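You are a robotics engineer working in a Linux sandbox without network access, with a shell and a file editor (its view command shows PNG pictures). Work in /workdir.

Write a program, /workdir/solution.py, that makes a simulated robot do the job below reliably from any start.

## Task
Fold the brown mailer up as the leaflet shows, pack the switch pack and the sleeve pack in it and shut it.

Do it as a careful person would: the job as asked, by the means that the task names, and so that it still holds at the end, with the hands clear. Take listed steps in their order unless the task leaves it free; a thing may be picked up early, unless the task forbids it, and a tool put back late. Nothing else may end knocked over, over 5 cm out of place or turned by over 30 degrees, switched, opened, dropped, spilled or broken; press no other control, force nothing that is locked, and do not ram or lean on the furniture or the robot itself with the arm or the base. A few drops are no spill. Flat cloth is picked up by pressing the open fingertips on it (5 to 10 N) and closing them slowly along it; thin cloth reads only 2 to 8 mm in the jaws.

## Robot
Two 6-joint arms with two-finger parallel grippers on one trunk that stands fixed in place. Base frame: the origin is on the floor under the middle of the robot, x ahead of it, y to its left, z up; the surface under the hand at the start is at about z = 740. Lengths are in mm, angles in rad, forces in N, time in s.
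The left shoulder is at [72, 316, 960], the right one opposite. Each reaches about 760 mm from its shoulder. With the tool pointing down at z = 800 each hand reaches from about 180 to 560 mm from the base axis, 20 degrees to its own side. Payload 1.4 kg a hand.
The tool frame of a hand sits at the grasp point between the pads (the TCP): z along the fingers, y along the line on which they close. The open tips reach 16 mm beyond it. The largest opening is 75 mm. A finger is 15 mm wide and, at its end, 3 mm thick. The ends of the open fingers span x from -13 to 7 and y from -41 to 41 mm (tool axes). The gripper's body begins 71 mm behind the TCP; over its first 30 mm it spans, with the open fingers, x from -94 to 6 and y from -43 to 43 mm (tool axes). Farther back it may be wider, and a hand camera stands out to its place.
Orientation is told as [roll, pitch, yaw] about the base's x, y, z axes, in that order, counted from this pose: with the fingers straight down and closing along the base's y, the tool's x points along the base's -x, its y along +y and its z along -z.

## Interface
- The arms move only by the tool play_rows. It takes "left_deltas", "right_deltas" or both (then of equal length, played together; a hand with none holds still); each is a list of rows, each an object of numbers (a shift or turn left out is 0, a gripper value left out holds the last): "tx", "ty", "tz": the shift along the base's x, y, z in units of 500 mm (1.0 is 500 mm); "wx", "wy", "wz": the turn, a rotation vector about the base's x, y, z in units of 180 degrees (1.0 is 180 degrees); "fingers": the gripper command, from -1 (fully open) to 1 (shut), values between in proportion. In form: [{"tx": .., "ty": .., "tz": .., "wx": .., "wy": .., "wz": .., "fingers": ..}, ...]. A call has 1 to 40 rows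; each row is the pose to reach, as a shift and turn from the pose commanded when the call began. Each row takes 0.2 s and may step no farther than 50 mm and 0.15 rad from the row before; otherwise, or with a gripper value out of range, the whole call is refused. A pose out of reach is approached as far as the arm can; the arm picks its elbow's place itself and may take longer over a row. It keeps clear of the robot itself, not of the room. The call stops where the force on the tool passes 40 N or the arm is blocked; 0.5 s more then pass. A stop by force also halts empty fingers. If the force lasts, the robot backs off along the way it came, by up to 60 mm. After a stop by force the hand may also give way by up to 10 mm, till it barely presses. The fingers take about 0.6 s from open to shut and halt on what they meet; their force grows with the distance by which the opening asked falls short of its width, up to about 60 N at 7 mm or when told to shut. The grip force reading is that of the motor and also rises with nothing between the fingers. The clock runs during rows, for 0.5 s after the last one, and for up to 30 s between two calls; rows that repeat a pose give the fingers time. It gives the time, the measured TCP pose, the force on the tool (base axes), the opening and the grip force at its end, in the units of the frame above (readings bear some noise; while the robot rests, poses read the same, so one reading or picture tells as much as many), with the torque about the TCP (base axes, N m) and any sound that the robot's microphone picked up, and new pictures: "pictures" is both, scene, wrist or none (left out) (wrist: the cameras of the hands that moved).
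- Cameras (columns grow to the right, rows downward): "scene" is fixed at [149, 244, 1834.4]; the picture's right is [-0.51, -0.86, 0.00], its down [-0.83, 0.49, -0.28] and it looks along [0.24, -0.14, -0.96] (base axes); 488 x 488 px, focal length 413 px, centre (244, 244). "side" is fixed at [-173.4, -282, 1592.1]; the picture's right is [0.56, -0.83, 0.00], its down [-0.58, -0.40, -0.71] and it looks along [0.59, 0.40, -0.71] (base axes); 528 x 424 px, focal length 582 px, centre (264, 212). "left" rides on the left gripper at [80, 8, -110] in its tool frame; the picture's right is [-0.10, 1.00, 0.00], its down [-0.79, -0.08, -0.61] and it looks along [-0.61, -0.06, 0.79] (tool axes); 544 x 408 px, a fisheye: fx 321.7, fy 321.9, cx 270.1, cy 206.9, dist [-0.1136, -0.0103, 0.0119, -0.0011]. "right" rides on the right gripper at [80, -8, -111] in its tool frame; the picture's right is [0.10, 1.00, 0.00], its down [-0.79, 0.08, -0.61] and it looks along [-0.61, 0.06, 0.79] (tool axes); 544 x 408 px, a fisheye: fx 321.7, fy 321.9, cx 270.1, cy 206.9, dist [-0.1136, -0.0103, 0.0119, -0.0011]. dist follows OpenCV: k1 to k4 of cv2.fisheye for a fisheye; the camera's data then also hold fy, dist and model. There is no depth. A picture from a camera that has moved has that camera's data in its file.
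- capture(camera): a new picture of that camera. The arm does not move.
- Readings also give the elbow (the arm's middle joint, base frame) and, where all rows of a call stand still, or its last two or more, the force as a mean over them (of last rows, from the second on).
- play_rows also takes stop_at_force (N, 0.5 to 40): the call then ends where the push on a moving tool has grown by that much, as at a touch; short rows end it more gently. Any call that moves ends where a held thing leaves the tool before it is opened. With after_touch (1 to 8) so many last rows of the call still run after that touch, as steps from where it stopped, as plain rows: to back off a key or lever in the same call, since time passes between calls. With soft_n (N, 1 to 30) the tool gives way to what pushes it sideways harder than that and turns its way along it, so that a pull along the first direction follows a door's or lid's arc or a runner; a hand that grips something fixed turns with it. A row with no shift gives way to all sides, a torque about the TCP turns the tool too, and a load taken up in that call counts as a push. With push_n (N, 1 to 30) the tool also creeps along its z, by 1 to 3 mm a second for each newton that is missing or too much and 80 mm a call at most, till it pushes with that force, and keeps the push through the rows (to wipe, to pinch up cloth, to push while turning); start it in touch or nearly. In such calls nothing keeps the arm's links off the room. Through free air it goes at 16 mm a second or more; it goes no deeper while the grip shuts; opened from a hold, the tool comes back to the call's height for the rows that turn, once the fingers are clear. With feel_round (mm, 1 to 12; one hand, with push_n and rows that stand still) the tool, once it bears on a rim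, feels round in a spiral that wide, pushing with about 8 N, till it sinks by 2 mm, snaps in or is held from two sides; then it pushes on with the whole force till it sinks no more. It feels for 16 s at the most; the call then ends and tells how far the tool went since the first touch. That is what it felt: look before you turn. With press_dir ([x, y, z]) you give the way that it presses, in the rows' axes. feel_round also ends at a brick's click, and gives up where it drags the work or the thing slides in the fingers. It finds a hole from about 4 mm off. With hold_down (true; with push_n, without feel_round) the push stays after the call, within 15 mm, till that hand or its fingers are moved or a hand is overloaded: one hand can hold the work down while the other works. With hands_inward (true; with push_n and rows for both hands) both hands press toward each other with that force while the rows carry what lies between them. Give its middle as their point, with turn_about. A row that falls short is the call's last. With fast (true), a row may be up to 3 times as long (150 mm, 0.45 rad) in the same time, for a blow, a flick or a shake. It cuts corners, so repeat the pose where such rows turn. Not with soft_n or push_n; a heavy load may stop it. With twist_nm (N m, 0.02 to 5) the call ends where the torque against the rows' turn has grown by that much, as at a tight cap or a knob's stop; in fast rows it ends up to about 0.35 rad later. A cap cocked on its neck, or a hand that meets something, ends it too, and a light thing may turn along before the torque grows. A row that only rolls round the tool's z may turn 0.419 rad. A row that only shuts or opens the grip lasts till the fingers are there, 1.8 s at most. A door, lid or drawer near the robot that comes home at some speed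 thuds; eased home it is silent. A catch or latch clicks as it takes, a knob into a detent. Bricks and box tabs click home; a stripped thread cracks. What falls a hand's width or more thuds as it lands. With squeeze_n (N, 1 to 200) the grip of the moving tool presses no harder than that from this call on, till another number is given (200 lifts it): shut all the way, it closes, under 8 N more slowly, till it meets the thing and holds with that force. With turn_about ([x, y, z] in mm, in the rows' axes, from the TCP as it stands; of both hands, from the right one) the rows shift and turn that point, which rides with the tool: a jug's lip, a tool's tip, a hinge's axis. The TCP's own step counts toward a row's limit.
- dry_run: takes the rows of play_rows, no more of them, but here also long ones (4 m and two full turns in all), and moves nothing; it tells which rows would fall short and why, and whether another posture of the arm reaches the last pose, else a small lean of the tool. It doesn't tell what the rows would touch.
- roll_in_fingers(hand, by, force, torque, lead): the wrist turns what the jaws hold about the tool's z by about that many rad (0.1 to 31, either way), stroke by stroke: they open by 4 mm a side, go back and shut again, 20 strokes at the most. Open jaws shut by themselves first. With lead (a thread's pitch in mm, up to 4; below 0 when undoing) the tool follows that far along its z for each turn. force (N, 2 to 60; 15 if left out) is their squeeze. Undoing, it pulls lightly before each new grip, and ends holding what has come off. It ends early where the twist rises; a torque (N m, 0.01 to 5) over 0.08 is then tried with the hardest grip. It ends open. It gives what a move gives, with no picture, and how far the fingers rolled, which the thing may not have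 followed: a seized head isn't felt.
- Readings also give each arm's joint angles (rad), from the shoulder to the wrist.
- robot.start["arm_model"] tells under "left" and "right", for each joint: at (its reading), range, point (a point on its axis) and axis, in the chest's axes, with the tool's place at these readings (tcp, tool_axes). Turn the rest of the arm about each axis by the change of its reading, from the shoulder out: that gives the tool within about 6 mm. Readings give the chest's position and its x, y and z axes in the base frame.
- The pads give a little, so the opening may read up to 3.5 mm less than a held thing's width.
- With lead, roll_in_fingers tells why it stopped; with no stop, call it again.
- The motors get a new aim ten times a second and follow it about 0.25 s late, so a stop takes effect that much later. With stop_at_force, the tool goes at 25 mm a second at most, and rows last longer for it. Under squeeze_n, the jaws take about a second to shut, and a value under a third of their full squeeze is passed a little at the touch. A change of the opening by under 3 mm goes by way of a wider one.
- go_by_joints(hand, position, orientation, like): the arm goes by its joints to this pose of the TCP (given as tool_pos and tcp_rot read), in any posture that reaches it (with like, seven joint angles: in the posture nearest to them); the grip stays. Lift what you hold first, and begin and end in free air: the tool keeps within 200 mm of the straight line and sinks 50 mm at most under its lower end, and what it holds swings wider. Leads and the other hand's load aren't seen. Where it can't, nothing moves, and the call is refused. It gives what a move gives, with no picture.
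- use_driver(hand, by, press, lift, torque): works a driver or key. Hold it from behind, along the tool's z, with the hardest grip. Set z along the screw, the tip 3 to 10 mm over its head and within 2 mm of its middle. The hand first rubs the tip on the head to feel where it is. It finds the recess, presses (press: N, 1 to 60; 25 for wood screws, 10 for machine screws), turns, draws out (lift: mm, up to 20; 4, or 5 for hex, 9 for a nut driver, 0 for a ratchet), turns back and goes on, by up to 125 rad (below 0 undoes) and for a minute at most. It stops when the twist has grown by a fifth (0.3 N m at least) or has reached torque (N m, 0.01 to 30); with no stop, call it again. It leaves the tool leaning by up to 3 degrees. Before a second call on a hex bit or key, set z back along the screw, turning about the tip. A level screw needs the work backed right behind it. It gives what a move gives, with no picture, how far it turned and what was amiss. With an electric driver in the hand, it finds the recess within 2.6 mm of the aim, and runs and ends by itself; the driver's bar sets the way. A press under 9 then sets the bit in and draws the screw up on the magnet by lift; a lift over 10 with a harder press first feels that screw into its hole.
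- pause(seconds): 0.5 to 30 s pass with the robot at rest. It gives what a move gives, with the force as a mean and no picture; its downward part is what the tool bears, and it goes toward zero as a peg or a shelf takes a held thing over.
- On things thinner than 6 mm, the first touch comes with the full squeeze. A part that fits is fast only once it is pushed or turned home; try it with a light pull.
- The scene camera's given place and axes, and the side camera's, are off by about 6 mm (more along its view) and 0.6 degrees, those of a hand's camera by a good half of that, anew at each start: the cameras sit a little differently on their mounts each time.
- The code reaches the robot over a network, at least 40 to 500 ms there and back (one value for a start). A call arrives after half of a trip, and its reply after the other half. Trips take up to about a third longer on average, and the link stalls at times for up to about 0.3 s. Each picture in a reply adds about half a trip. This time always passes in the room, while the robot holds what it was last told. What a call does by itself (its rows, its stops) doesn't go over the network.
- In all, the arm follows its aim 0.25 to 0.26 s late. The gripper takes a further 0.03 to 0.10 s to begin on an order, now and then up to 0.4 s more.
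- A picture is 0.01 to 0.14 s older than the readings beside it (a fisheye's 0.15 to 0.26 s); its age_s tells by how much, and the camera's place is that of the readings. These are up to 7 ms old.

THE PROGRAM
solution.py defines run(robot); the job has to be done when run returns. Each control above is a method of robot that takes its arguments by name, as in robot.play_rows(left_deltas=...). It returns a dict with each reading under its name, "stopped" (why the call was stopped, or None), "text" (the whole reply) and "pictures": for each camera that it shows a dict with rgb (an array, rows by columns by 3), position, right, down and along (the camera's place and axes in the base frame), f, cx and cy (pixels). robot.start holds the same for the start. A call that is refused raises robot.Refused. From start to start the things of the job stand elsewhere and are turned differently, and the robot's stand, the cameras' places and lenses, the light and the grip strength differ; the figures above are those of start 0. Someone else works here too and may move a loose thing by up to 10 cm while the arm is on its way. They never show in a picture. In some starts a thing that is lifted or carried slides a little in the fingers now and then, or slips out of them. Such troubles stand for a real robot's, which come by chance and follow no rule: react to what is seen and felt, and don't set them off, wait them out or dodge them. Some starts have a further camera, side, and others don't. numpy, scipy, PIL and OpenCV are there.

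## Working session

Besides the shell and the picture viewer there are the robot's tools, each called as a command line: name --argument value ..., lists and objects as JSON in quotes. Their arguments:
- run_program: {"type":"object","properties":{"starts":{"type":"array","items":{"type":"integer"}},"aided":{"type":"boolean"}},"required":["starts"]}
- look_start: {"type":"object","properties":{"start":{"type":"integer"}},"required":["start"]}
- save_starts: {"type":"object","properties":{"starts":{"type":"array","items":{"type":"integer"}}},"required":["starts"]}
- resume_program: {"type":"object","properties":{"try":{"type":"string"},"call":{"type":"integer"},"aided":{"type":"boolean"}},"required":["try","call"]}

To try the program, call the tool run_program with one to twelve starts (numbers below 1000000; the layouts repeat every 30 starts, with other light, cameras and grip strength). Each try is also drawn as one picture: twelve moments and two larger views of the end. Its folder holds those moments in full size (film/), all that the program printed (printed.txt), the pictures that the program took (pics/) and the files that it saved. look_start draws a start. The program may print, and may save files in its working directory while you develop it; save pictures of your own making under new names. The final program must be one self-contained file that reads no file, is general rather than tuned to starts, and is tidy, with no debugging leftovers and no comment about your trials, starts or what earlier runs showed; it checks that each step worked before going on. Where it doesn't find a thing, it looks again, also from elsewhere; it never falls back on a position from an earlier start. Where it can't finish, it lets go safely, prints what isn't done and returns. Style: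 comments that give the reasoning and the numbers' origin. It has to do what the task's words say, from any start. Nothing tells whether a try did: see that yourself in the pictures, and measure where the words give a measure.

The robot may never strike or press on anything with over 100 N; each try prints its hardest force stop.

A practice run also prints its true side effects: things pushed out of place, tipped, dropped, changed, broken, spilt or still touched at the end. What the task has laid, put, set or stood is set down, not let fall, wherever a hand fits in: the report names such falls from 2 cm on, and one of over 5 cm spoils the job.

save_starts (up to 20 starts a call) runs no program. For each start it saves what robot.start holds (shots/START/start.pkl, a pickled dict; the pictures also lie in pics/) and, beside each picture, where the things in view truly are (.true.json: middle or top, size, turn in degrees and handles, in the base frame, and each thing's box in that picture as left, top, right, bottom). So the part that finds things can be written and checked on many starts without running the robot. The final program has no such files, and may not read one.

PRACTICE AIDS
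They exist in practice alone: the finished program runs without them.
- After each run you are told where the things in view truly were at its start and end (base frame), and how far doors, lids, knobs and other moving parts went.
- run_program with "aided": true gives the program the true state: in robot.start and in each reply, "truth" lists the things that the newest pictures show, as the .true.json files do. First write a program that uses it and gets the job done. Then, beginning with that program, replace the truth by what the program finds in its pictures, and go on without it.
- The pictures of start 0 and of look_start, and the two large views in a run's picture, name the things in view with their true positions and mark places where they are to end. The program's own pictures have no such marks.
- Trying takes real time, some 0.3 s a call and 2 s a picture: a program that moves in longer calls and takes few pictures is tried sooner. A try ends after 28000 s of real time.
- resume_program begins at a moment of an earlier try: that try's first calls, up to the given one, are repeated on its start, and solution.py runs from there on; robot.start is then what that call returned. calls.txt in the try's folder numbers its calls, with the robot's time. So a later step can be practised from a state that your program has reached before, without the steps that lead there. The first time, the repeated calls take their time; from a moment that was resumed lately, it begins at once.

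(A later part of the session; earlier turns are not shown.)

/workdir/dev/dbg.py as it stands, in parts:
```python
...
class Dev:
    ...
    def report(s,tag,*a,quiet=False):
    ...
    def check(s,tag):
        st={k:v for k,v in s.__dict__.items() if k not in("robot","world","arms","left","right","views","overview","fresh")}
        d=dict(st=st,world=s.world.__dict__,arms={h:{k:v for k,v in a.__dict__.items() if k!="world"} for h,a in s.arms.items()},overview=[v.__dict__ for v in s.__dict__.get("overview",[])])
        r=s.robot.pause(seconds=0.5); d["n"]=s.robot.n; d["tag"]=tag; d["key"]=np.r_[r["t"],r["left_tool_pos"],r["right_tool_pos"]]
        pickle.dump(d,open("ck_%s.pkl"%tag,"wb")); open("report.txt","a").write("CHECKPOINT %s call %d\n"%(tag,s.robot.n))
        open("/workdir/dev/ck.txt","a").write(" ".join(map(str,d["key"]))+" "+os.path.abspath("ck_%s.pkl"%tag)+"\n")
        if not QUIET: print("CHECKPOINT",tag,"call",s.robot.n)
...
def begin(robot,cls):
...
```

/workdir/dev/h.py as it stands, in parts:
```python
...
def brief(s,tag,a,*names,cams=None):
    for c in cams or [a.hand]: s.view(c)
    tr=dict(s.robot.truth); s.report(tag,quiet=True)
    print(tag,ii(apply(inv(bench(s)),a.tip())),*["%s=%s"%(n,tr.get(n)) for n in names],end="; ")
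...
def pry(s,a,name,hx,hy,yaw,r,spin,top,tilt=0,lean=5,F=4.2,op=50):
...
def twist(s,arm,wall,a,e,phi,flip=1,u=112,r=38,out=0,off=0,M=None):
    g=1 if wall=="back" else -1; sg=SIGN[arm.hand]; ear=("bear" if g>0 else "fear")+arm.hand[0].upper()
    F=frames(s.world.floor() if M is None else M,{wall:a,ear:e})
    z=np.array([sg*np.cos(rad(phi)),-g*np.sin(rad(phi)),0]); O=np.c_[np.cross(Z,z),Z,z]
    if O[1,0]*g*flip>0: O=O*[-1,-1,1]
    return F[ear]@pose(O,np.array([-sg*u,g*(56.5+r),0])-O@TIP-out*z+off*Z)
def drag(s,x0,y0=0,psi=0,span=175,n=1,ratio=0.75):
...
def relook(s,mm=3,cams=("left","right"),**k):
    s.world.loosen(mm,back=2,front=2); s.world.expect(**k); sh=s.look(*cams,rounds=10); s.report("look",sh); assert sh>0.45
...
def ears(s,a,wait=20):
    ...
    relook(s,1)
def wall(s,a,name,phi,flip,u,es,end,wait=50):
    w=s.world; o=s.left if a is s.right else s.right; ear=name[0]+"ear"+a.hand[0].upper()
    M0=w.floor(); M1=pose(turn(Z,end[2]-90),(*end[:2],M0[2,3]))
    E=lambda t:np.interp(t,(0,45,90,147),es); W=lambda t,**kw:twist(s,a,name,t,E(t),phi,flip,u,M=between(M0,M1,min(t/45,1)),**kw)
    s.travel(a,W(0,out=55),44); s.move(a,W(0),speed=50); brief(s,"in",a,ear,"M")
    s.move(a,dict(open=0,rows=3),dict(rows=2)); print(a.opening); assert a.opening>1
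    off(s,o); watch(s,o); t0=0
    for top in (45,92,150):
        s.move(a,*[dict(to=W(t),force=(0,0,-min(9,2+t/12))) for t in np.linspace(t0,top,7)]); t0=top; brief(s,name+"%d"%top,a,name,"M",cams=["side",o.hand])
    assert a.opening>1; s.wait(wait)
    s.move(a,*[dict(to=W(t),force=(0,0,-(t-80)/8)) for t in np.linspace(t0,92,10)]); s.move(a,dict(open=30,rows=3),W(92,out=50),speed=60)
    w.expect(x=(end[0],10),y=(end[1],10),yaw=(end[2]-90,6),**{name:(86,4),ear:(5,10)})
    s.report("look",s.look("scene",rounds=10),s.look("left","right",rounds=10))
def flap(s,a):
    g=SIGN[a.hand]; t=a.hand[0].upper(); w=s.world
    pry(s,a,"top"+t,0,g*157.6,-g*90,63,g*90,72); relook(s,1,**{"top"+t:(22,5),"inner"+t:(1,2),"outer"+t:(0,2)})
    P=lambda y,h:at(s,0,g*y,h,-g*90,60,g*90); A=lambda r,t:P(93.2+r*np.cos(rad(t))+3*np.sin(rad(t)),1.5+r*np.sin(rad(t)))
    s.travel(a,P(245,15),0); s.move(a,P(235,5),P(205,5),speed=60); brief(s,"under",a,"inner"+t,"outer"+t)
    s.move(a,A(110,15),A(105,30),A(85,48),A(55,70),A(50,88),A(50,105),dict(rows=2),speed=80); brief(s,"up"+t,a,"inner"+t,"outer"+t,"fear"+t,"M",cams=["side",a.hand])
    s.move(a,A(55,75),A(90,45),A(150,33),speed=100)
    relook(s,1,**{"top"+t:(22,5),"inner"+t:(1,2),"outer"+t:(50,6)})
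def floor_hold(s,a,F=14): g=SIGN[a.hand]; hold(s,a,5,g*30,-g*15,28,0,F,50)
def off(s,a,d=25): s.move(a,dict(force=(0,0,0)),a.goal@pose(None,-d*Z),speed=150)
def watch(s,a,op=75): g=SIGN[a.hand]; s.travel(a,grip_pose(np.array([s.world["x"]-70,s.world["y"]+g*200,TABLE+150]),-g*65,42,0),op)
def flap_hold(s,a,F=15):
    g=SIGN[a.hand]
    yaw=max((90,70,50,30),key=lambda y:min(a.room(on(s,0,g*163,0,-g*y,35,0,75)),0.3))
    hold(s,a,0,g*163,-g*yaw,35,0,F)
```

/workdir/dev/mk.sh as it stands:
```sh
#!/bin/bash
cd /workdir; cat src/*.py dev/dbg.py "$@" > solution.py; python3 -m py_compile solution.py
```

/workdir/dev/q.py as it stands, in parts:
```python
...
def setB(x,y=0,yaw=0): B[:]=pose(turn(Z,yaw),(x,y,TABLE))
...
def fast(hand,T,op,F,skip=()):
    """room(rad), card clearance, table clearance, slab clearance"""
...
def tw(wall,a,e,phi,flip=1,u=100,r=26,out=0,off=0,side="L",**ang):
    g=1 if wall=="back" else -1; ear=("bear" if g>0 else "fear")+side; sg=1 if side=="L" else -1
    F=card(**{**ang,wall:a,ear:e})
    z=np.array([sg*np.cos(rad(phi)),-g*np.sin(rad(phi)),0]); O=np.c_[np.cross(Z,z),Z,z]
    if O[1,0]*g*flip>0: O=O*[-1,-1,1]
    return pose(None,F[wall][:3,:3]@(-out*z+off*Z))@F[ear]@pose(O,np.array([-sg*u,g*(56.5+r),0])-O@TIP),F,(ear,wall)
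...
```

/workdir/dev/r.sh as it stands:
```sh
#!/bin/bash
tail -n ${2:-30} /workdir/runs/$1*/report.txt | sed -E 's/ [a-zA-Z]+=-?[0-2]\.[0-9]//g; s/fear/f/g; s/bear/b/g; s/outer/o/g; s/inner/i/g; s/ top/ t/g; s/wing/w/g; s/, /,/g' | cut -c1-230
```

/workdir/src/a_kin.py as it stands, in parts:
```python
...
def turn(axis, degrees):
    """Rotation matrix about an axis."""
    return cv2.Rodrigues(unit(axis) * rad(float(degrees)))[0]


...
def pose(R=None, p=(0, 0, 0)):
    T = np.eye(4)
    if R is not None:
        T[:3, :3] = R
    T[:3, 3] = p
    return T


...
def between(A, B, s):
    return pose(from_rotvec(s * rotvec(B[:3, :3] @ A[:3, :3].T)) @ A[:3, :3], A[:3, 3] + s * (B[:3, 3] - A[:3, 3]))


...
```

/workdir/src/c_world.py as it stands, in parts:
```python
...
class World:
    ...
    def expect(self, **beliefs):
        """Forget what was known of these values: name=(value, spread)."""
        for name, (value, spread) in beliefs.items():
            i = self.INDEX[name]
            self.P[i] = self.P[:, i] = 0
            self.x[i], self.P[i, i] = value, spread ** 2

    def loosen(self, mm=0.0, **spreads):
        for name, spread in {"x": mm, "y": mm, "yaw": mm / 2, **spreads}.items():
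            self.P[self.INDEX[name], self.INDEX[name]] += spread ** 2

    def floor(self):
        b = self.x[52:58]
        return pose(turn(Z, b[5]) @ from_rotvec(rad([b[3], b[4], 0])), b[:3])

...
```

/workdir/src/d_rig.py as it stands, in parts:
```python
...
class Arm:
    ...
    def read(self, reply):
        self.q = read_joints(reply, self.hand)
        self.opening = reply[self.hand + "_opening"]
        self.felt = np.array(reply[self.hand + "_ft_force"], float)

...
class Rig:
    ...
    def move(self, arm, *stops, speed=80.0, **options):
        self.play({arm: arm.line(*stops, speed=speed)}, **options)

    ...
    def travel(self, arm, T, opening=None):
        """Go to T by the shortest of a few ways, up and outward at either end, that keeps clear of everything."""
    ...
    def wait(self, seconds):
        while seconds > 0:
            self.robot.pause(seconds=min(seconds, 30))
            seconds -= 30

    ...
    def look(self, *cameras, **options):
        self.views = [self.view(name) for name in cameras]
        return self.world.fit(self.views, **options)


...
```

```bash
cd /workdir/dev; python3 - <<'E'
from q import *
for hand,wall,phi,flip,u in (("right","front",40,-1,112),("left","back",36,1,122)):
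  for x0,y0 in ((410,-40),(410,20),(450,20)):
    for psi in (-10,5,20,35):
        setB(x0,y0,psi); out=[]
        for a,e in ((90,0),(120,-10),(150,-5),(150,-12),(150,-22)):
            T,F,sk=tw(wall,a,e,phi,flip,u=u,r=38,side=hand[0].upper(),**({"back":85} if wall=="front" else {}))
            r=fast(hand,T,3,F,sk); out.append("%5.2f c%3.0f t%3.0f s%3.0f"%(r[0],r[1],r[2],min(r[3],99)))
        print(hand[0],x0,"%3d %3d"%(y0,psi)," |".join(out),r[4])
E
```

```text
r 410 -40 -10  0.26 c 20 t 20 s 91 | 0.00 c 15 t 10 s 99 | 0.24 c -4 t-21 s 99 | 0.02 c  5 t  1 s 99 |-0.28 c  4 t 25 s 99 wingR:cam3
r 410 -40   5  0.68 c 20 t 20 s 99 | 0.41 c 15 t 10 s 99 |-0.15 c -4 t-26 s 99 | 0.03 c  5 t -2 s 99 | 0.03 c  4 t 25 s 99 wingR:cam3
r 410 -40  20  0.52 c 20 t 20 s 99 | 0.18 c 15 t 10 s 99 |-9.00 c-99 t-99 s-99 |-9.00 c-99 t-99 s-99 |-0.20 c  4 t 25 s 99 wingR:cam3
r 410 -40  35  0.02 c 20 t 20 s 99 |-9.00 c-99 t-99 s-99 |-9.00 c-99 t-99 s-99 |-9.00 c-99 t-99 s-99 |-9.00 c-99 t-99 s-99 
r 410  20 -10 -0.08 c 20 t 20 s 62 |-0.34 c 15 t 10 s 99 |-0.00 c -4 t-15 s 99 |-0.25 c  5 t  1 s 99 |-0.56 c  4 t 25 s 99 wingR:cam3
r 410  20   5  0.45 c 20 t 20 s 99 | 0.17 c 15 t 10 s 99 |-0.06 c -4 t-24 s 99 | 0.14 c  5 t  1 s 99 |-0.14 c  4 t 25 s 99 wingR:cam3
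r 410  20  20  0.69 c 20 t 20 s 99 | 0.29 c 15 t 10 s 99 |-9.00 c-99 t-99 s-99 |-9.00 c-99 t-99 s-99 |-0.15 c  4 t 25 s 99 wingR:cam3
r 410  20  35  0.12 c 20 t 20 s 99 |-9.00 c-99 t-99 s-99 |-9.00 c-99 t-99 s-99 |-9.00 c-99 t-99 s-99 |-9.00 c-99 t-99 s-99 
r 450  20 -10 -0.04 c 20 t 20 s 99 |-0.30 c 15 t 10 s 99 | 0.02 c -4 t-15 s 99 |-0.22 c  5 t  1 s 99 |-0.53 c  4 t 25 s 99 wingR:cam3
r 450  20   5  0.47 c 20 t 20 s 99 | 0.19 c 15 t 10 s 99 |-0.33 c -4 t-24 s 99 |-0.07 c  5 t  1 s 99 |-0.12 c  4 t 25 s 99 wingR:cam3
r 450  20  20  0.54 c 20 t 20 s 99 | 0.09 c 15 t 10 s 99 |-9.00 c-99 t-99 s-99 |-9.00 c-99 t-99 s-99 |-9.00 c-99 t-99 s-99 
r 450  20  35 -9.00 c-99 t-99 s-99 |-9.00 c-99 t-99 s-99 |-9.00 c-99 t-99 s-99 |-9.00 c-99 t-99 s-99 |-9.00 c-99 t-99 s-99 
l 410 -40 -10  0.60 c  1 t 20 s 99 | 0.32 c  2 t 24 s 99 | 0.42 c  1 t  7 s 84 | 0.25 c  2 t 25 s 97 | 0.03 c  4 t 41 s 99 wingL:f-3
l 410 -40   5  0.66 c  1 t 20 s 99 | 0.71 c  2 t 24 s 99 |-0.01 c  1 t  7 s 16 | 0.25 c  2 t 25 s 28 | 0.37 c  4 t 41 s 46 wingL:f-3
l 410 -40  20  0.75 c  1 t 20 s 99 | 0.49 c  2 t 24 s 55 |-0.22 c  1 t  7 s-30 | 0.01 c  2 t 25 s-24 | 0.35 c  4 t 41 s  6 wingL:f-3
l 410 -40  35  0.47 c  1 t 20 s 57 | 0.34 c  2 t 24 s 21 |-0.11 c  1 t  7 s-32 | 0.09 c  2 t 25 s-33 | 0.34 c  4 t 41 s-11 wingL:f-3
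l 410  20 -10  0.38 c  1 t 20 s 99 | 0.09 c  2 t 24 s 99 | 0.24 c  1 t  7 s 93 | 0.04 c  2 t 25 s 99 |-0.19 c  4 t 41 s 99 wingL:f-3
l 410  20   5  0.61 c  1 t 20 s 99 | 0.51 c  2 t 24 s 99 | 0.00 c  1 t  7 s 18 | 0.30 c  2 t 25 s 31 | 0.20 c  4 t 41 s 51 wingL:f-3
l 410  20  20  0.72 c  1 t 20 s 99 | 0.43 c  2 t 24 s 60 |-0.40 c  1 t  7 s-33 |-0.12 c  2 t 25 s-22 | 0.24 c  4 t 41 s  9 wingL:f-3
l 410  20  35  0.42 c  1 t 20 s 65 | 0.22 c  2 t 24 s 23 |-0.43 c  1 t  7 s-34 |-0.20 c  2 t 25 s-35 | 0.17 c  4 t 41 s-14 wingL:f-3
l 450  20 -10  0.37 c  1 t 20 s 99 | 0.07 c  2 t 24 s 99 | 0.22 c  1 t  7 s 99 | 0.02 c  2 t 25 s 99 |-0.20 c  4 t 41 s 99 wingL:f-3
l 450  20   5  0.61 c  1 t 20 s 99 | 0.49 c  2 t 24 s 99 | 0.19 c  1 t  7 s 59 | 0.38 c  2 t 25 s 72 | 0.18 c  4 t 41 s 92 wingL:f-3
l 450  20  20  0.71 c  1 t 20 s 99 | 0.60 c  2 t 24 s 91 |-0.17 c  1 t  7 s -1 | 0.09 c  2 t 25 s 10 | 0.39 c  4 t 41 s 29 wingL:f-3
l 450  20  35  0.59 c  1 t 20 s 91 | 0.38 c  2 t 24 s 41 |-0.26 c  1 t  7 s-33 |-0.04 c  2 t 25 s-23 | 0.30 c  4 t 41 s  5 wingL:f-3
```

```bash
cd /workdir/dev; python3 - <<'E'
from q import *
for phi,r0 in ((36,38),(42,28)):
  for x0,y0 in ((410,-30),(410,20),(450,20)):
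    for psi in (-15,-5,5,15):
        setB(x0,y0,psi); out=[]
        for a,e in ((43,15),(60,10),(90,0),(120,-10),(150,-12),(150,-22)):
            T,F,sk=tw("front",a,e,phi,1,u=118,r=r0,side="R",back=85)
            r=fast("right",T,3,F,sk); out.append("%5.2f c%3.0f t%3.0f s%3.0f"%(r[0],r[1],r[2],min(r[3],99)))
        print(phi,x0,"%3d %3d"%(y0,psi),"|".join(out),r[4])
E
```

```text
36 410 -30 -15 -0.02 c 22 t 35 s-21| 0.09 c 22 t 24 s 11| 0.38 c 22 t 20 s 61| 0.60 c  8 t 24 s 89| 0.45 c -8 t 24 s 99| 0.56 c-10 t 40 s 99 wingR:body0
36 410 -30  -5  0.07 c 22 t 35 s  5| 0.25 c 22 t 24 s 40| 0.62 c 22 t 20 s 99| 0.58 c  8 t 24 s 99| 0.27 c -8 t 24 s 99| 0.52 c-10 t 40 s 99 wingR:body0
36 410 -30   5  0.09 c 22 t 35 s 43| 0.20 c 22 t 24 s 87| 0.48 c 22 t 20 s 99| 0.61 c  8 t 24 s 99|-0.14 c -8 t 24 s 99| 0.16 c-10 t 40 s 99 wingR:body0
36 410 -30  15 -0.35 c 22 t 35 s 93|-0.19 c 22 t 24 s 99| 0.16 c 22 t 20 s 99| 0.26 c  8 t 24 s 99|-9.00 c-99 t-99 s-99|-0.27 c-10 t 40 s 99 wingR:body0
36 410  20 -15  0.10 c 22 t 35 s-22| 0.18 c 22 t 24 s  7| 0.41 c 22 t 20 s 54| 0.66 c  8 t 24 s 89| 0.42 c -8 t 24 s 99| 0.56 c-10 t 40 s 99 wingR:body0
36 410  20  -5  0.13 c 22 t 35 s -2| 0.28 c 22 t 24 s 34| 0.60 c 22 t 20 s 90| 0.59 c  8 t 24 s 99| 0.45 c -8 t 24 s 99| 0.57 c-10 t 40 s 99 wingR:body0
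36 410  20   5  0.27 c 22 t 35 s 31| 0.47 c 22 t 24 s 69| 0.61 c 22 t 20 s 99| 0.59 c  8 t 24 s 99|-0.03 c -8 t 24 s 99| 0.27 c-10 t 40 s 99 wingR:body0
36 410  20  15 -0.03 c 22 t 35 s 78| 0.09 c 22 t 24 s 99| 0.39 c 22 t 20 s 99| 0.39 c  8 t 24 s 99|-9.00 c-99 t-99 s-99|-0.27 c-10 t 40 s 99 wingR:body0
36 450  20 -15  0.22 c 22 t 35 s -0| 0.32 c 22 t 24 s 27| 0.58 c 22 t 20 s 79| 0.64 c  8 t 24 s 99| 0.42 c -8 t 24 s 99| 0.56 c-10 t 40 s 99 wingR:body0
36 450  20  -5  0.28 c 22 t 35 s 19| 0.44 c 22 t 24 s 58| 0.68 c 22 t 20 s 99| 0.59 c  8 t 24 s 99| 0.25 c -8 t 24 s 99| 0.51 c-10 t 40 s 99 wingR:body0
36 450  20   5  0.31 c 22 t 35 s 56| 0.43 c 22 t 24 s 99| 0.60 c 22 t 20 s 99| 0.59 c  8 t 24 s 99|-9.00 c-99 t-99 s-99| 0.00 c-10 t 40 s 99 wingR:body0
36 450  20  15 -0.07 c 22 t 35 s 99| 0.05 c 22 t 24 s 99| 0.36 c 22 t 20 s 99| 0.19 c  8 t 24 s 99|-9.00 c-99 t-99 s-99|-9.00 c-99 t-99 s-99 
42 410 -30 -15  0.02 c 15 t 37 s-22| 0.13 c 15 t 29 s 12| 0.43 c 15 t 27 s 66| 0.68 c  6 t 29 s 93| 0.51 c-11 t 22 s 99| 0.60 c-13 t 36 s 99 wingR:body0
42 410 -30  -5  0.08 c 15 t 37 s  1| 0.25 c 15 t 29 s 36| 0.64 c 15 t 27 s 99| 0.67 c  6 t 29 s 99| 0.19 c-11 t 22 s 99| 0.40 c-13 t 36 s 99 wingR:body0
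42 410 -30   5  0.22 c 15 t 37 s 31| 0.32 c 15 t 29 s 74| 0.56 c 15 t 27 s 99| 0.60 c  6 t 29 s 99|-0.19 c-11 t 22 s 99| 0.07 c-13 t 36 s 99 wingR:body0
42 410 -30  15 -0.17 c 15 t 37 s 80|-0.04 c 15 t 29 s 99| 0.26 c 15 t 27 s 99| 0.29 c  6 t 29 s 99|-9.00 c-99 t-99 s-99|-9.00 c-99 t-99 s-99 
42 410  20 -15  0.15 c 15 t 37 s-22| 0.23 c 15 t 29 s 10| 0.47 c 15 t 27 s 60| 0.71 c  6 t 29 s 93| 0.47 c-11 t 22 s 99| 0.58 c-13 t 36 s 99 wingR:body0
42 410  20  -5  0.16 c 15 t 37 s -3| 0.30 c 15 t 29 s 32| 0.65 c 15 t 27 s 95| 0.67 c  6 t 29 s 99| 0.32 c-11 t 22 s 99| 0.53 c-13 t 36 s 99 wingR:body0
42 410  20   5  0.26 c 15 t 37 s 23| 0.46 c 15 t 29 s 61| 0.72 c 15 t 27 s 99| 0.67 c  6 t 29 s 99|-0.13 c-11 t 22 s 99| 0.14 c-13 t 36 s 99 wingR:body0
42 410  20  15  0.10 c 15 t 37 s 60| 0.21 c 15 t 29 s 99| 0.47 c 15 t 27 s 99| 0.38 c  6 t 29 s 99|-9.00 c-99 t-99 s-99|-9.00 c-99 t-99 s-99 
42 450  20 -15  0.26 c 15 t 37 s  0| 0.37 c 15 t 29 s 31| 0.64 c 15 t 27 s 87| 0.70 c  6 t 29 s 99| 0.47 c-11 t 22 s 99| 0.58 c-13 t 36 s 99 wingR:body0
42 450  20  -5  0.30 c 15 t 37 s 17| 0.46 c 15 t 29 s 56| 0.78 c 15 t 27 s 99| 0.67 c  6 t 29 s 99| 0.10 c-11 t 22 s 99| 0.35 c-13 t 36 s 99 wingR:body0
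42 450  20   5  0.38 c 15 t 37 s 47| 0.50 c 15 t 29 s 90| 0.71 c 15 t 27 s 99| 0.58 c  6 t 29 s 99|-9.00 c-99 t-99 s-99|-9.00 c-99 t-99 s-99 
42 450  20  15  0.06 c 15 t 37 s 96| 0.17 c 15 t 29 s 99| 0.43 c 15 t 27 s 99| 0.18 c  6 t 29 s 99|-9.00 c-99 t-99 s-99|-9.00 c-99 t-99 s-99 
```

```bash
cd /workdir
python3 - <<'E'
s=open('dev/h.py').read()
a=s.index('def wall('); b=s.index('def flap(')
s=s[:a]+'''def wall(s,a,name,phi,flip,u,es,top,end=None,wait=0):
    w=s.world; o=s.left if a is s.right else s.right; ear=name[0]+"ear"+a.hand[0].upper(); t0=w[name]
    M0=w.floor(); M1=pose(turn(Z,end[2]-90),(*end[:2],M0[2,3])) if end else M0
    E=lambda t:np.interp(t,(0,45,90,147),es); W=lambda t,**kw:twist(s,a,name,t,E(t),phi,flip,u,M=between(M0,M1,min(t/45,1)),**kw)
    s.travel(a,W(t0,out=50),44 if end else 30); s.move(a,W(t0),speed=50); brief(s,"in",a,ear,"M")
    s.move(a,dict(open=0,rows=3),dict(rows=2)); assert a.opening>1
    if end: off(s,o); watch(s,o)
    s.move(a,*[dict(to=W(t),force=(0,0,-min(9,2+t/12))) for t in np.linspace(t0,top,14)]); brief(s,name+"%d"%top,a,name,"M",cams=["side",o.hand])
    assert a.opening>1; s.wait(wait); t1=92 if wait else 60
    s.move(a,*[dict(to=W(t),force=(0,0,-(t-t1+10)/8)) for t in np.linspace(top,t1,10)]); s.move(a,dict(open=30,rows=3),W(t1,out=45),speed=60)
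    if end: w.expect(x=(end[0],10),y=(end[1],10),yaw=(end[2]-90,6))
    w.loosen(3,wingL=8,wingR=8); w.expect(**{name:(t1-6,4),ear:(15 if end else 0,10)})
    s.report("look",s.look("scene",rounds=10),s.look("left","right",rounds=10))
'''+s[b:]
open('dev/h.py','w').write(s)
E
cat > dev/e11.py <<'E'
QUIET=True
def run(robot):
    s,tag=begin(robot,Setup)
    L,R=s.left,s.right; w=s.world
    if tag=="back":
        w.expect(wingL=(-17,3),bearR=(-8,3))
        drag(s,430,15,18); flap_hold(s,L,18); relook(s,2)
        pry(s,R,"fearR",-82,-90,90,52.3,-90,72); relook(s,1,fearR=(38,8))
        wall(s,R,"front",40,-1,112,(42,35,0,-22),105,(435,0,6)); s.check("front1"); tag="front1"
    if tag=="front1":
        flap_hold(s,R,16); relook(s,2)
        wall(s,L,"front",36,1,120,(10,8,0,-22),150,wait=50); s.check("front"); tag="front"
    if tag=="front":
        ears(s,L)
        flap_hold(s,L,14); off(s,R); ears(s,R); s.check("ears"); tag="ears"
    if tag=="ears":
        flap(s,R); floor_hold(s,R); off(s,L); flap(s,L); s.check("flaps")
E
bash dev/mk.sh dev/h.py dev/e11.py
```

```text
(no output)
```

resume_program --try "runs/052_start26" --call 95 --aided true

```text
start 26: the program crashed; ended at 431 s after 69 calls; force stops 1, the hardest at 40 N; side effects: sm box left inner is still touched; picture: runs/053_start26/film.png
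truly, at the start (base frame, mm): brown mailer middle [392.0, 27.0, 742.0], turned -76.0 degrees; switch pack middle [404.0, -317.0, 749.0], turned -107.0 degrees; brown mailer inside top [395.0, 28.0, 743.0], turned -76.0 degrees; sleeve pack middle [565.0, 377.0, 748.0], turned 3.0 degrees; brown mailer right front ear middle [336.0, -105.0, 742.0], turned to -0.0 degrees (shut 90.0, open 0.0); brown mailer right outer wall middle [421.0, -93.0, 742.0], turned to -0.0 degrees (shut 90.0, open 0.0); brown mailer right wall top middle [429.0, -126.0, 742.0], turned to -0.0 degrees (shut 90.0, open 0.0); brown mailer right inner wall middle [437.0, -158.0, 742.0], turned to -0.0 degrees (shut 90.0, open 0.0); brown mailer front wall middle [307.0, 7.0, 742.0], turned to -0.0 degrees (shut 90.0, open 0.0); brown mailer right back ear middle [502.0, -64.0, 742.0], turned to -0.0 degrees (shut 90.0, open 0.0); brown mailer back wall middle [476.0, 48.0, 742.0], turned to -0.0 degrees (shut 90.0, open 0.0); brown mailer left front ear middle [281.0, 119.0, 742.0], turned to -0.0 degrees (shut 90.0, open 0.0); brown mailer left inner wall middle [346.0, 213.0, 742.0], turned to -0.0 degrees (shut 90.0, open 0.0); brown mailer left outer wall middle [362.0, 148.0, 742.0], turned to -0.0 degrees (shut 90.0, open 0.0); brown mailer right lid wing middle [584.0, -33.0, 742.0], turned to -0.0 degrees (shut 90.0, open 0.0); brown mailer left wall top middle [354.0, 181.0, 742.0], turned to -0.0 degrees (shut 90.0, open 0.0)
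truly, at the end (base frame, mm): brown mailer middle [444.0, 15.0, 742.0], turned -87.0 degrees; switch pack middle [404.0, -317.0, 749.0], turned -107.0 degrees; brown mailer inside top [448.0, 15.0, 743.0], turned -87.0 degrees; sleeve pack middle [565.0, 377.0, 748.0], turned 3.0 degrees; brown mailer right inner wall middle [455.0, -176.0, 742.0], turned to 0.7 degrees (shut 90.0, open 0.0); brown mailer left wall top middle [434.0, 172.0, 741.0], turned to -0.6 degrees (shut 90.0, open 0.0); brown mailer left inner wall middle [432.0, 205.0, 741.0], turned to 0.8 degrees (shut 90.0, open 0.0); brown mailer right wall top middle [453.0, -143.0, 742.0], turned to -0.7 degrees (shut 90.0, open 0.0); brown mailer left outer wall middle [436.0, 138.0, 741.0], turned to -0.0 degrees (shut 90.0, open 0.0); brown mailer left front ear middle [380.0, 126.0, 771.0], turned to 1.0 degrees (shut 90.0, open 0.0); brown mailer right outer wall middle [451.0, -109.0, 742.0], turned to 0.1 degrees (shut 90.0, open 0.0); brown mailer right front ear middle [391.0, -104.0, 771.0], turned to -4.3 degrees (shut 90.0, open 0.0); brown mailer right back ear middle [518.0, -96.0, 769.0], turned to -7.9 degrees (shut 90.0, open 0.0); brown mailer left back ear middle [479.0, 114.0, 776.0], turned to 73.6 degrees (shut 90.0, open 0.0); brown mailer right lid wing middle [538.0, -84.0, 854.0], turned to 0.7 degrees (shut 90.0, open 0.0); brown mailer left lid wing middle [532.0, 124.0, 852.0], turned to -16.3 degrees (shut 90.0, open 0.0)
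truly, parts that move: brown mailer right front ear turns from 90 (shut) to 0 (open) degrees: -0 at the start, -26.4 to 78.2 on the way, -4.3 at the end; brown mailer right outer wall turns from 90 (shut) to 0 (open) degrees: -0 at the start, -6.8 to 1.8 on the way, 0.1 at the end; brown mailer right wall top turns from 90 (shut) to 0 (open) degrees: -0 at the start, -0.8 to 1.9 on the way, -0.7 at the end; brown mailer right inner wall turns from 90 (shut) to 0 (open) degrees: -0 at the start, -0 to 3.3 on the way, 0.7 at the end; brown mailer front wall turns from 90 (shut) to 0 (open) degrees: -0 at the start, -0 to 146.6 on the way, 95.9 at the end; brown mailer right back ear turns from 90 (shut) to 0 (open) degrees: -0 at the start, -8.1 to 1.4 on the way, -7.9 at the end; brown mailer back wall turns from 90 (shut) to 0 (open) degrees: -0 at the start, -0.1 to 144.5 on the way, 73.9 at the end; brown mailer left front ear turns from 90 (shut) to 0 (open) degrees: -0 at the start, -21.5 to 6.3 on the way, 1 at the end
resumed /workdir/runs/052_start26/ck_back.pkl mismatch 0.7
pry (-83,-76,47) fearR=78.2; off (-82,-96,60) fearR=37.9 M=(437, 17, 742, -70, 0);    # 115 stopped in row 5 (right hand): the force on the tool passed its limit at 40 N (the readings are from after the stop); the commanded pose is now the measured one
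in (-95,-111,23) fearR=37.9 M=(438, 16, 742, -70, 0); front105 (-75,-105,35) front=103.1 M=(438, 13, 744, -81, 2); in (-81,123,30) fearL=1.1 M=(429, 11, 742, -82, 0); front150 (-33,123,31) front=144.7 M=(430, 10, 742, -82, 1); bearL (33,75,31) bearL=122.5 M=(430, 11, 742, -82, 0); fearL (-56,80,22) fearL=2.2 M=(431, 11, 742, -82, 0); Traceback (most recent call last):
  File "<frozen runpy>", line 203, in _run_module_as_main
  File "<frozen runpy>", line 88, in _run_code
  File "solution.py", line 1100, in run
    flap_hold(s,L,14); off(s,R); ears(s,R); s.check("ears"); tag="ears"
                                 ~~~~^^^^^
  File "solution.py", line 1055, in ears
    e0=w[ear]; s.travel(a,P(e0,172,26),0); s.move(a,P(e0,127,26),*[P(e) for e in np.linspace(e0,150,12)],dict(rows=2),speed=70); brief(s,ear,a,ear,"M"); s.wait(wait)
               ~~~~~~~~^^^^^^^^^^^^^^^^^^
  File "solution.py", line 814, in travel
    if max(first[1], last[1]) < best and leg(i, n + j)[1] < best:
                                         ~~~^^^^^^^^^^
  File "solution.py", line 798, in leg
    for Q, force, _ in arm.swing(places[j], None, P):
                       ~~~~~~~~~^^^^^^^^^^^^^^^^^^^^
  File "solution.py", line 675, in swing
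    raise Trouble(f"the {self.hand} hand can't reach {T[:3, 3].round()}")
<run_path>.Trouble: the right hand can't reach [ 553. -162.  774.]
```

```bash
bash /workdir/dev/r.sh 053 36
```

```text
102 t219 look 0.69 0.85 | 437.5 9.3 -70.7 back=82 bR=-10 bL=7 wL=-21 || M=(437,16,741,-70,0) bL=5 bR=-8 wL=-17
106 t224 look 0.89 | 437.8 9.2 -70.7 back=80 bR=-10 bL=7 wL=-21 || M=(437,16,742,-70,0) bL=5 bR=-8 wL=-17
109 t234 pry  | 437.8 9.2 -70.7 back=80 bR=-10 bL=7 wL=-21 || M=(437,17,742,-70,0) bL=5 bR=-8 fR=78 wL=-17
111 t235 off  | 437.8 9.2 -70.7 back=80 bR=-10 bL=7 wL=-21 || M=(437,17,742,-70,0) bL=5 bR=-8 fR=38 wL=-17
113 t235 look 0.89 | 438.0 9.0 -70.7 back=80 fR=38 bR=-10 bL=7 wL=-20 || M=(437,17,742,-70,0) bL=5 bR=-8 fR=38 wL=-17
117 t244 in  | 438.0 9.0 -70.7 back=80 fR=38 bR=-10 bL=7 wL=-20 || M=(438,16,742,-70,0) bL=5 bR=-8 fR=38 wL=-17
123 t257 front105  | 438.0 9.0 -70.7 back=80 fR=38 bR=-10 bL=7 wL=-20 || M=(438,13,744,-81,2) back=80 bR=-8 fR=-8 front=103 wL=-16
128 t263 look 0.99 0.75 | 430.5 3.8 -82.2 front=53 back=79 fR=15 bR=-9 bL=7 wL=-17 || M=(429,11,741,-82,0) bR=-8 fR=16 front=52 wL=-16
CHECKPOINT front1 call 129
134 t279 look 0.72 | 430.5 3.9 -82.4 front=53 back=79 fR=15 bR=-9 bL=7 wL=-17 || M=(429,11,742,-82,0) back=79 bR=-8 fR=16 front=52 wL=-16
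137 t284 in  | 430.5 3.9 -82.4 front=53 back=79 fR=15 bR=-9 bL=7 wL=-17 || M=(429,11,742,-82,0) bL=5 bR=-8 fR=16 front=52
141 t293 front150  | 430.5 3.9 -82.4 front=53 back=79 fR=15 bR=-9 bL=7 wL=-17 || M=(430,10,742,-82,1) bL=5 bR=-8 fL=-19 fR=-14 front=145 wL=-16
148 t351 look 0.95 0.63 | 430.6 4.1 -82.5 front=89 back=79 fR=15 bR=-9 fL=-7 bL=6 wL=-16 || M=(430,11,742,-82,0) bL=5 bR=-8 fL=-7 fR=-4.5 wL=-16
CHECKPOINT front call 149
152 t366 bL  | 430.6 4.1 -82.5 front=89 back=79 fR=15 bR=-9 fL=-7 bL=6 wL=-16 || M=(430,11,742,-82,0) back=75 bL=122 bR=-8 fL=-7 fR=-4.4 front=88 wL=-16
157 t401 fL  | 430.6 4.1 -82.5 front=89 back=79 fR=15 bR=-9 fL=-7 bL=80 wL=-16 || M=(431,11,742,-82,0) bL=74 bR=-8 fR=-4.4 front=100
161 t424 look 0.51 | 431.7 4.8 -83.3 front=89 back=74 fR=15 bR=-8 fL=80 bL=72 wL=-16 || M=(436,12,742,-84,0) bL=74 bR=-8 fL=6 fR=-4.4 front=96
```

```bash
cd /workdir; wc -l src/*.py dev/*.py
```

```text
  128 src/a_kin.py
  108 src/b_model.py
  303 src/c_world.py
  324 src/d_rig.py
   58 src/e_setup.py
   71 dev/dbg.py
   10 dev/e10.py
   17 dev/e11.py
    7 dev/e5.py
   30 dev/e6.py
   20 dev/e7.py
   26 dev/e8.py
   21 dev/e9.py
   93 dev/h.py
   11 dev/j.py
   10 dev/mont.py
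   26 dev/p1.py
   11 dev/p2.py
   24 dev/p3.py
   99 dev/q.py
   37 dev/v.py
 1434 total
```

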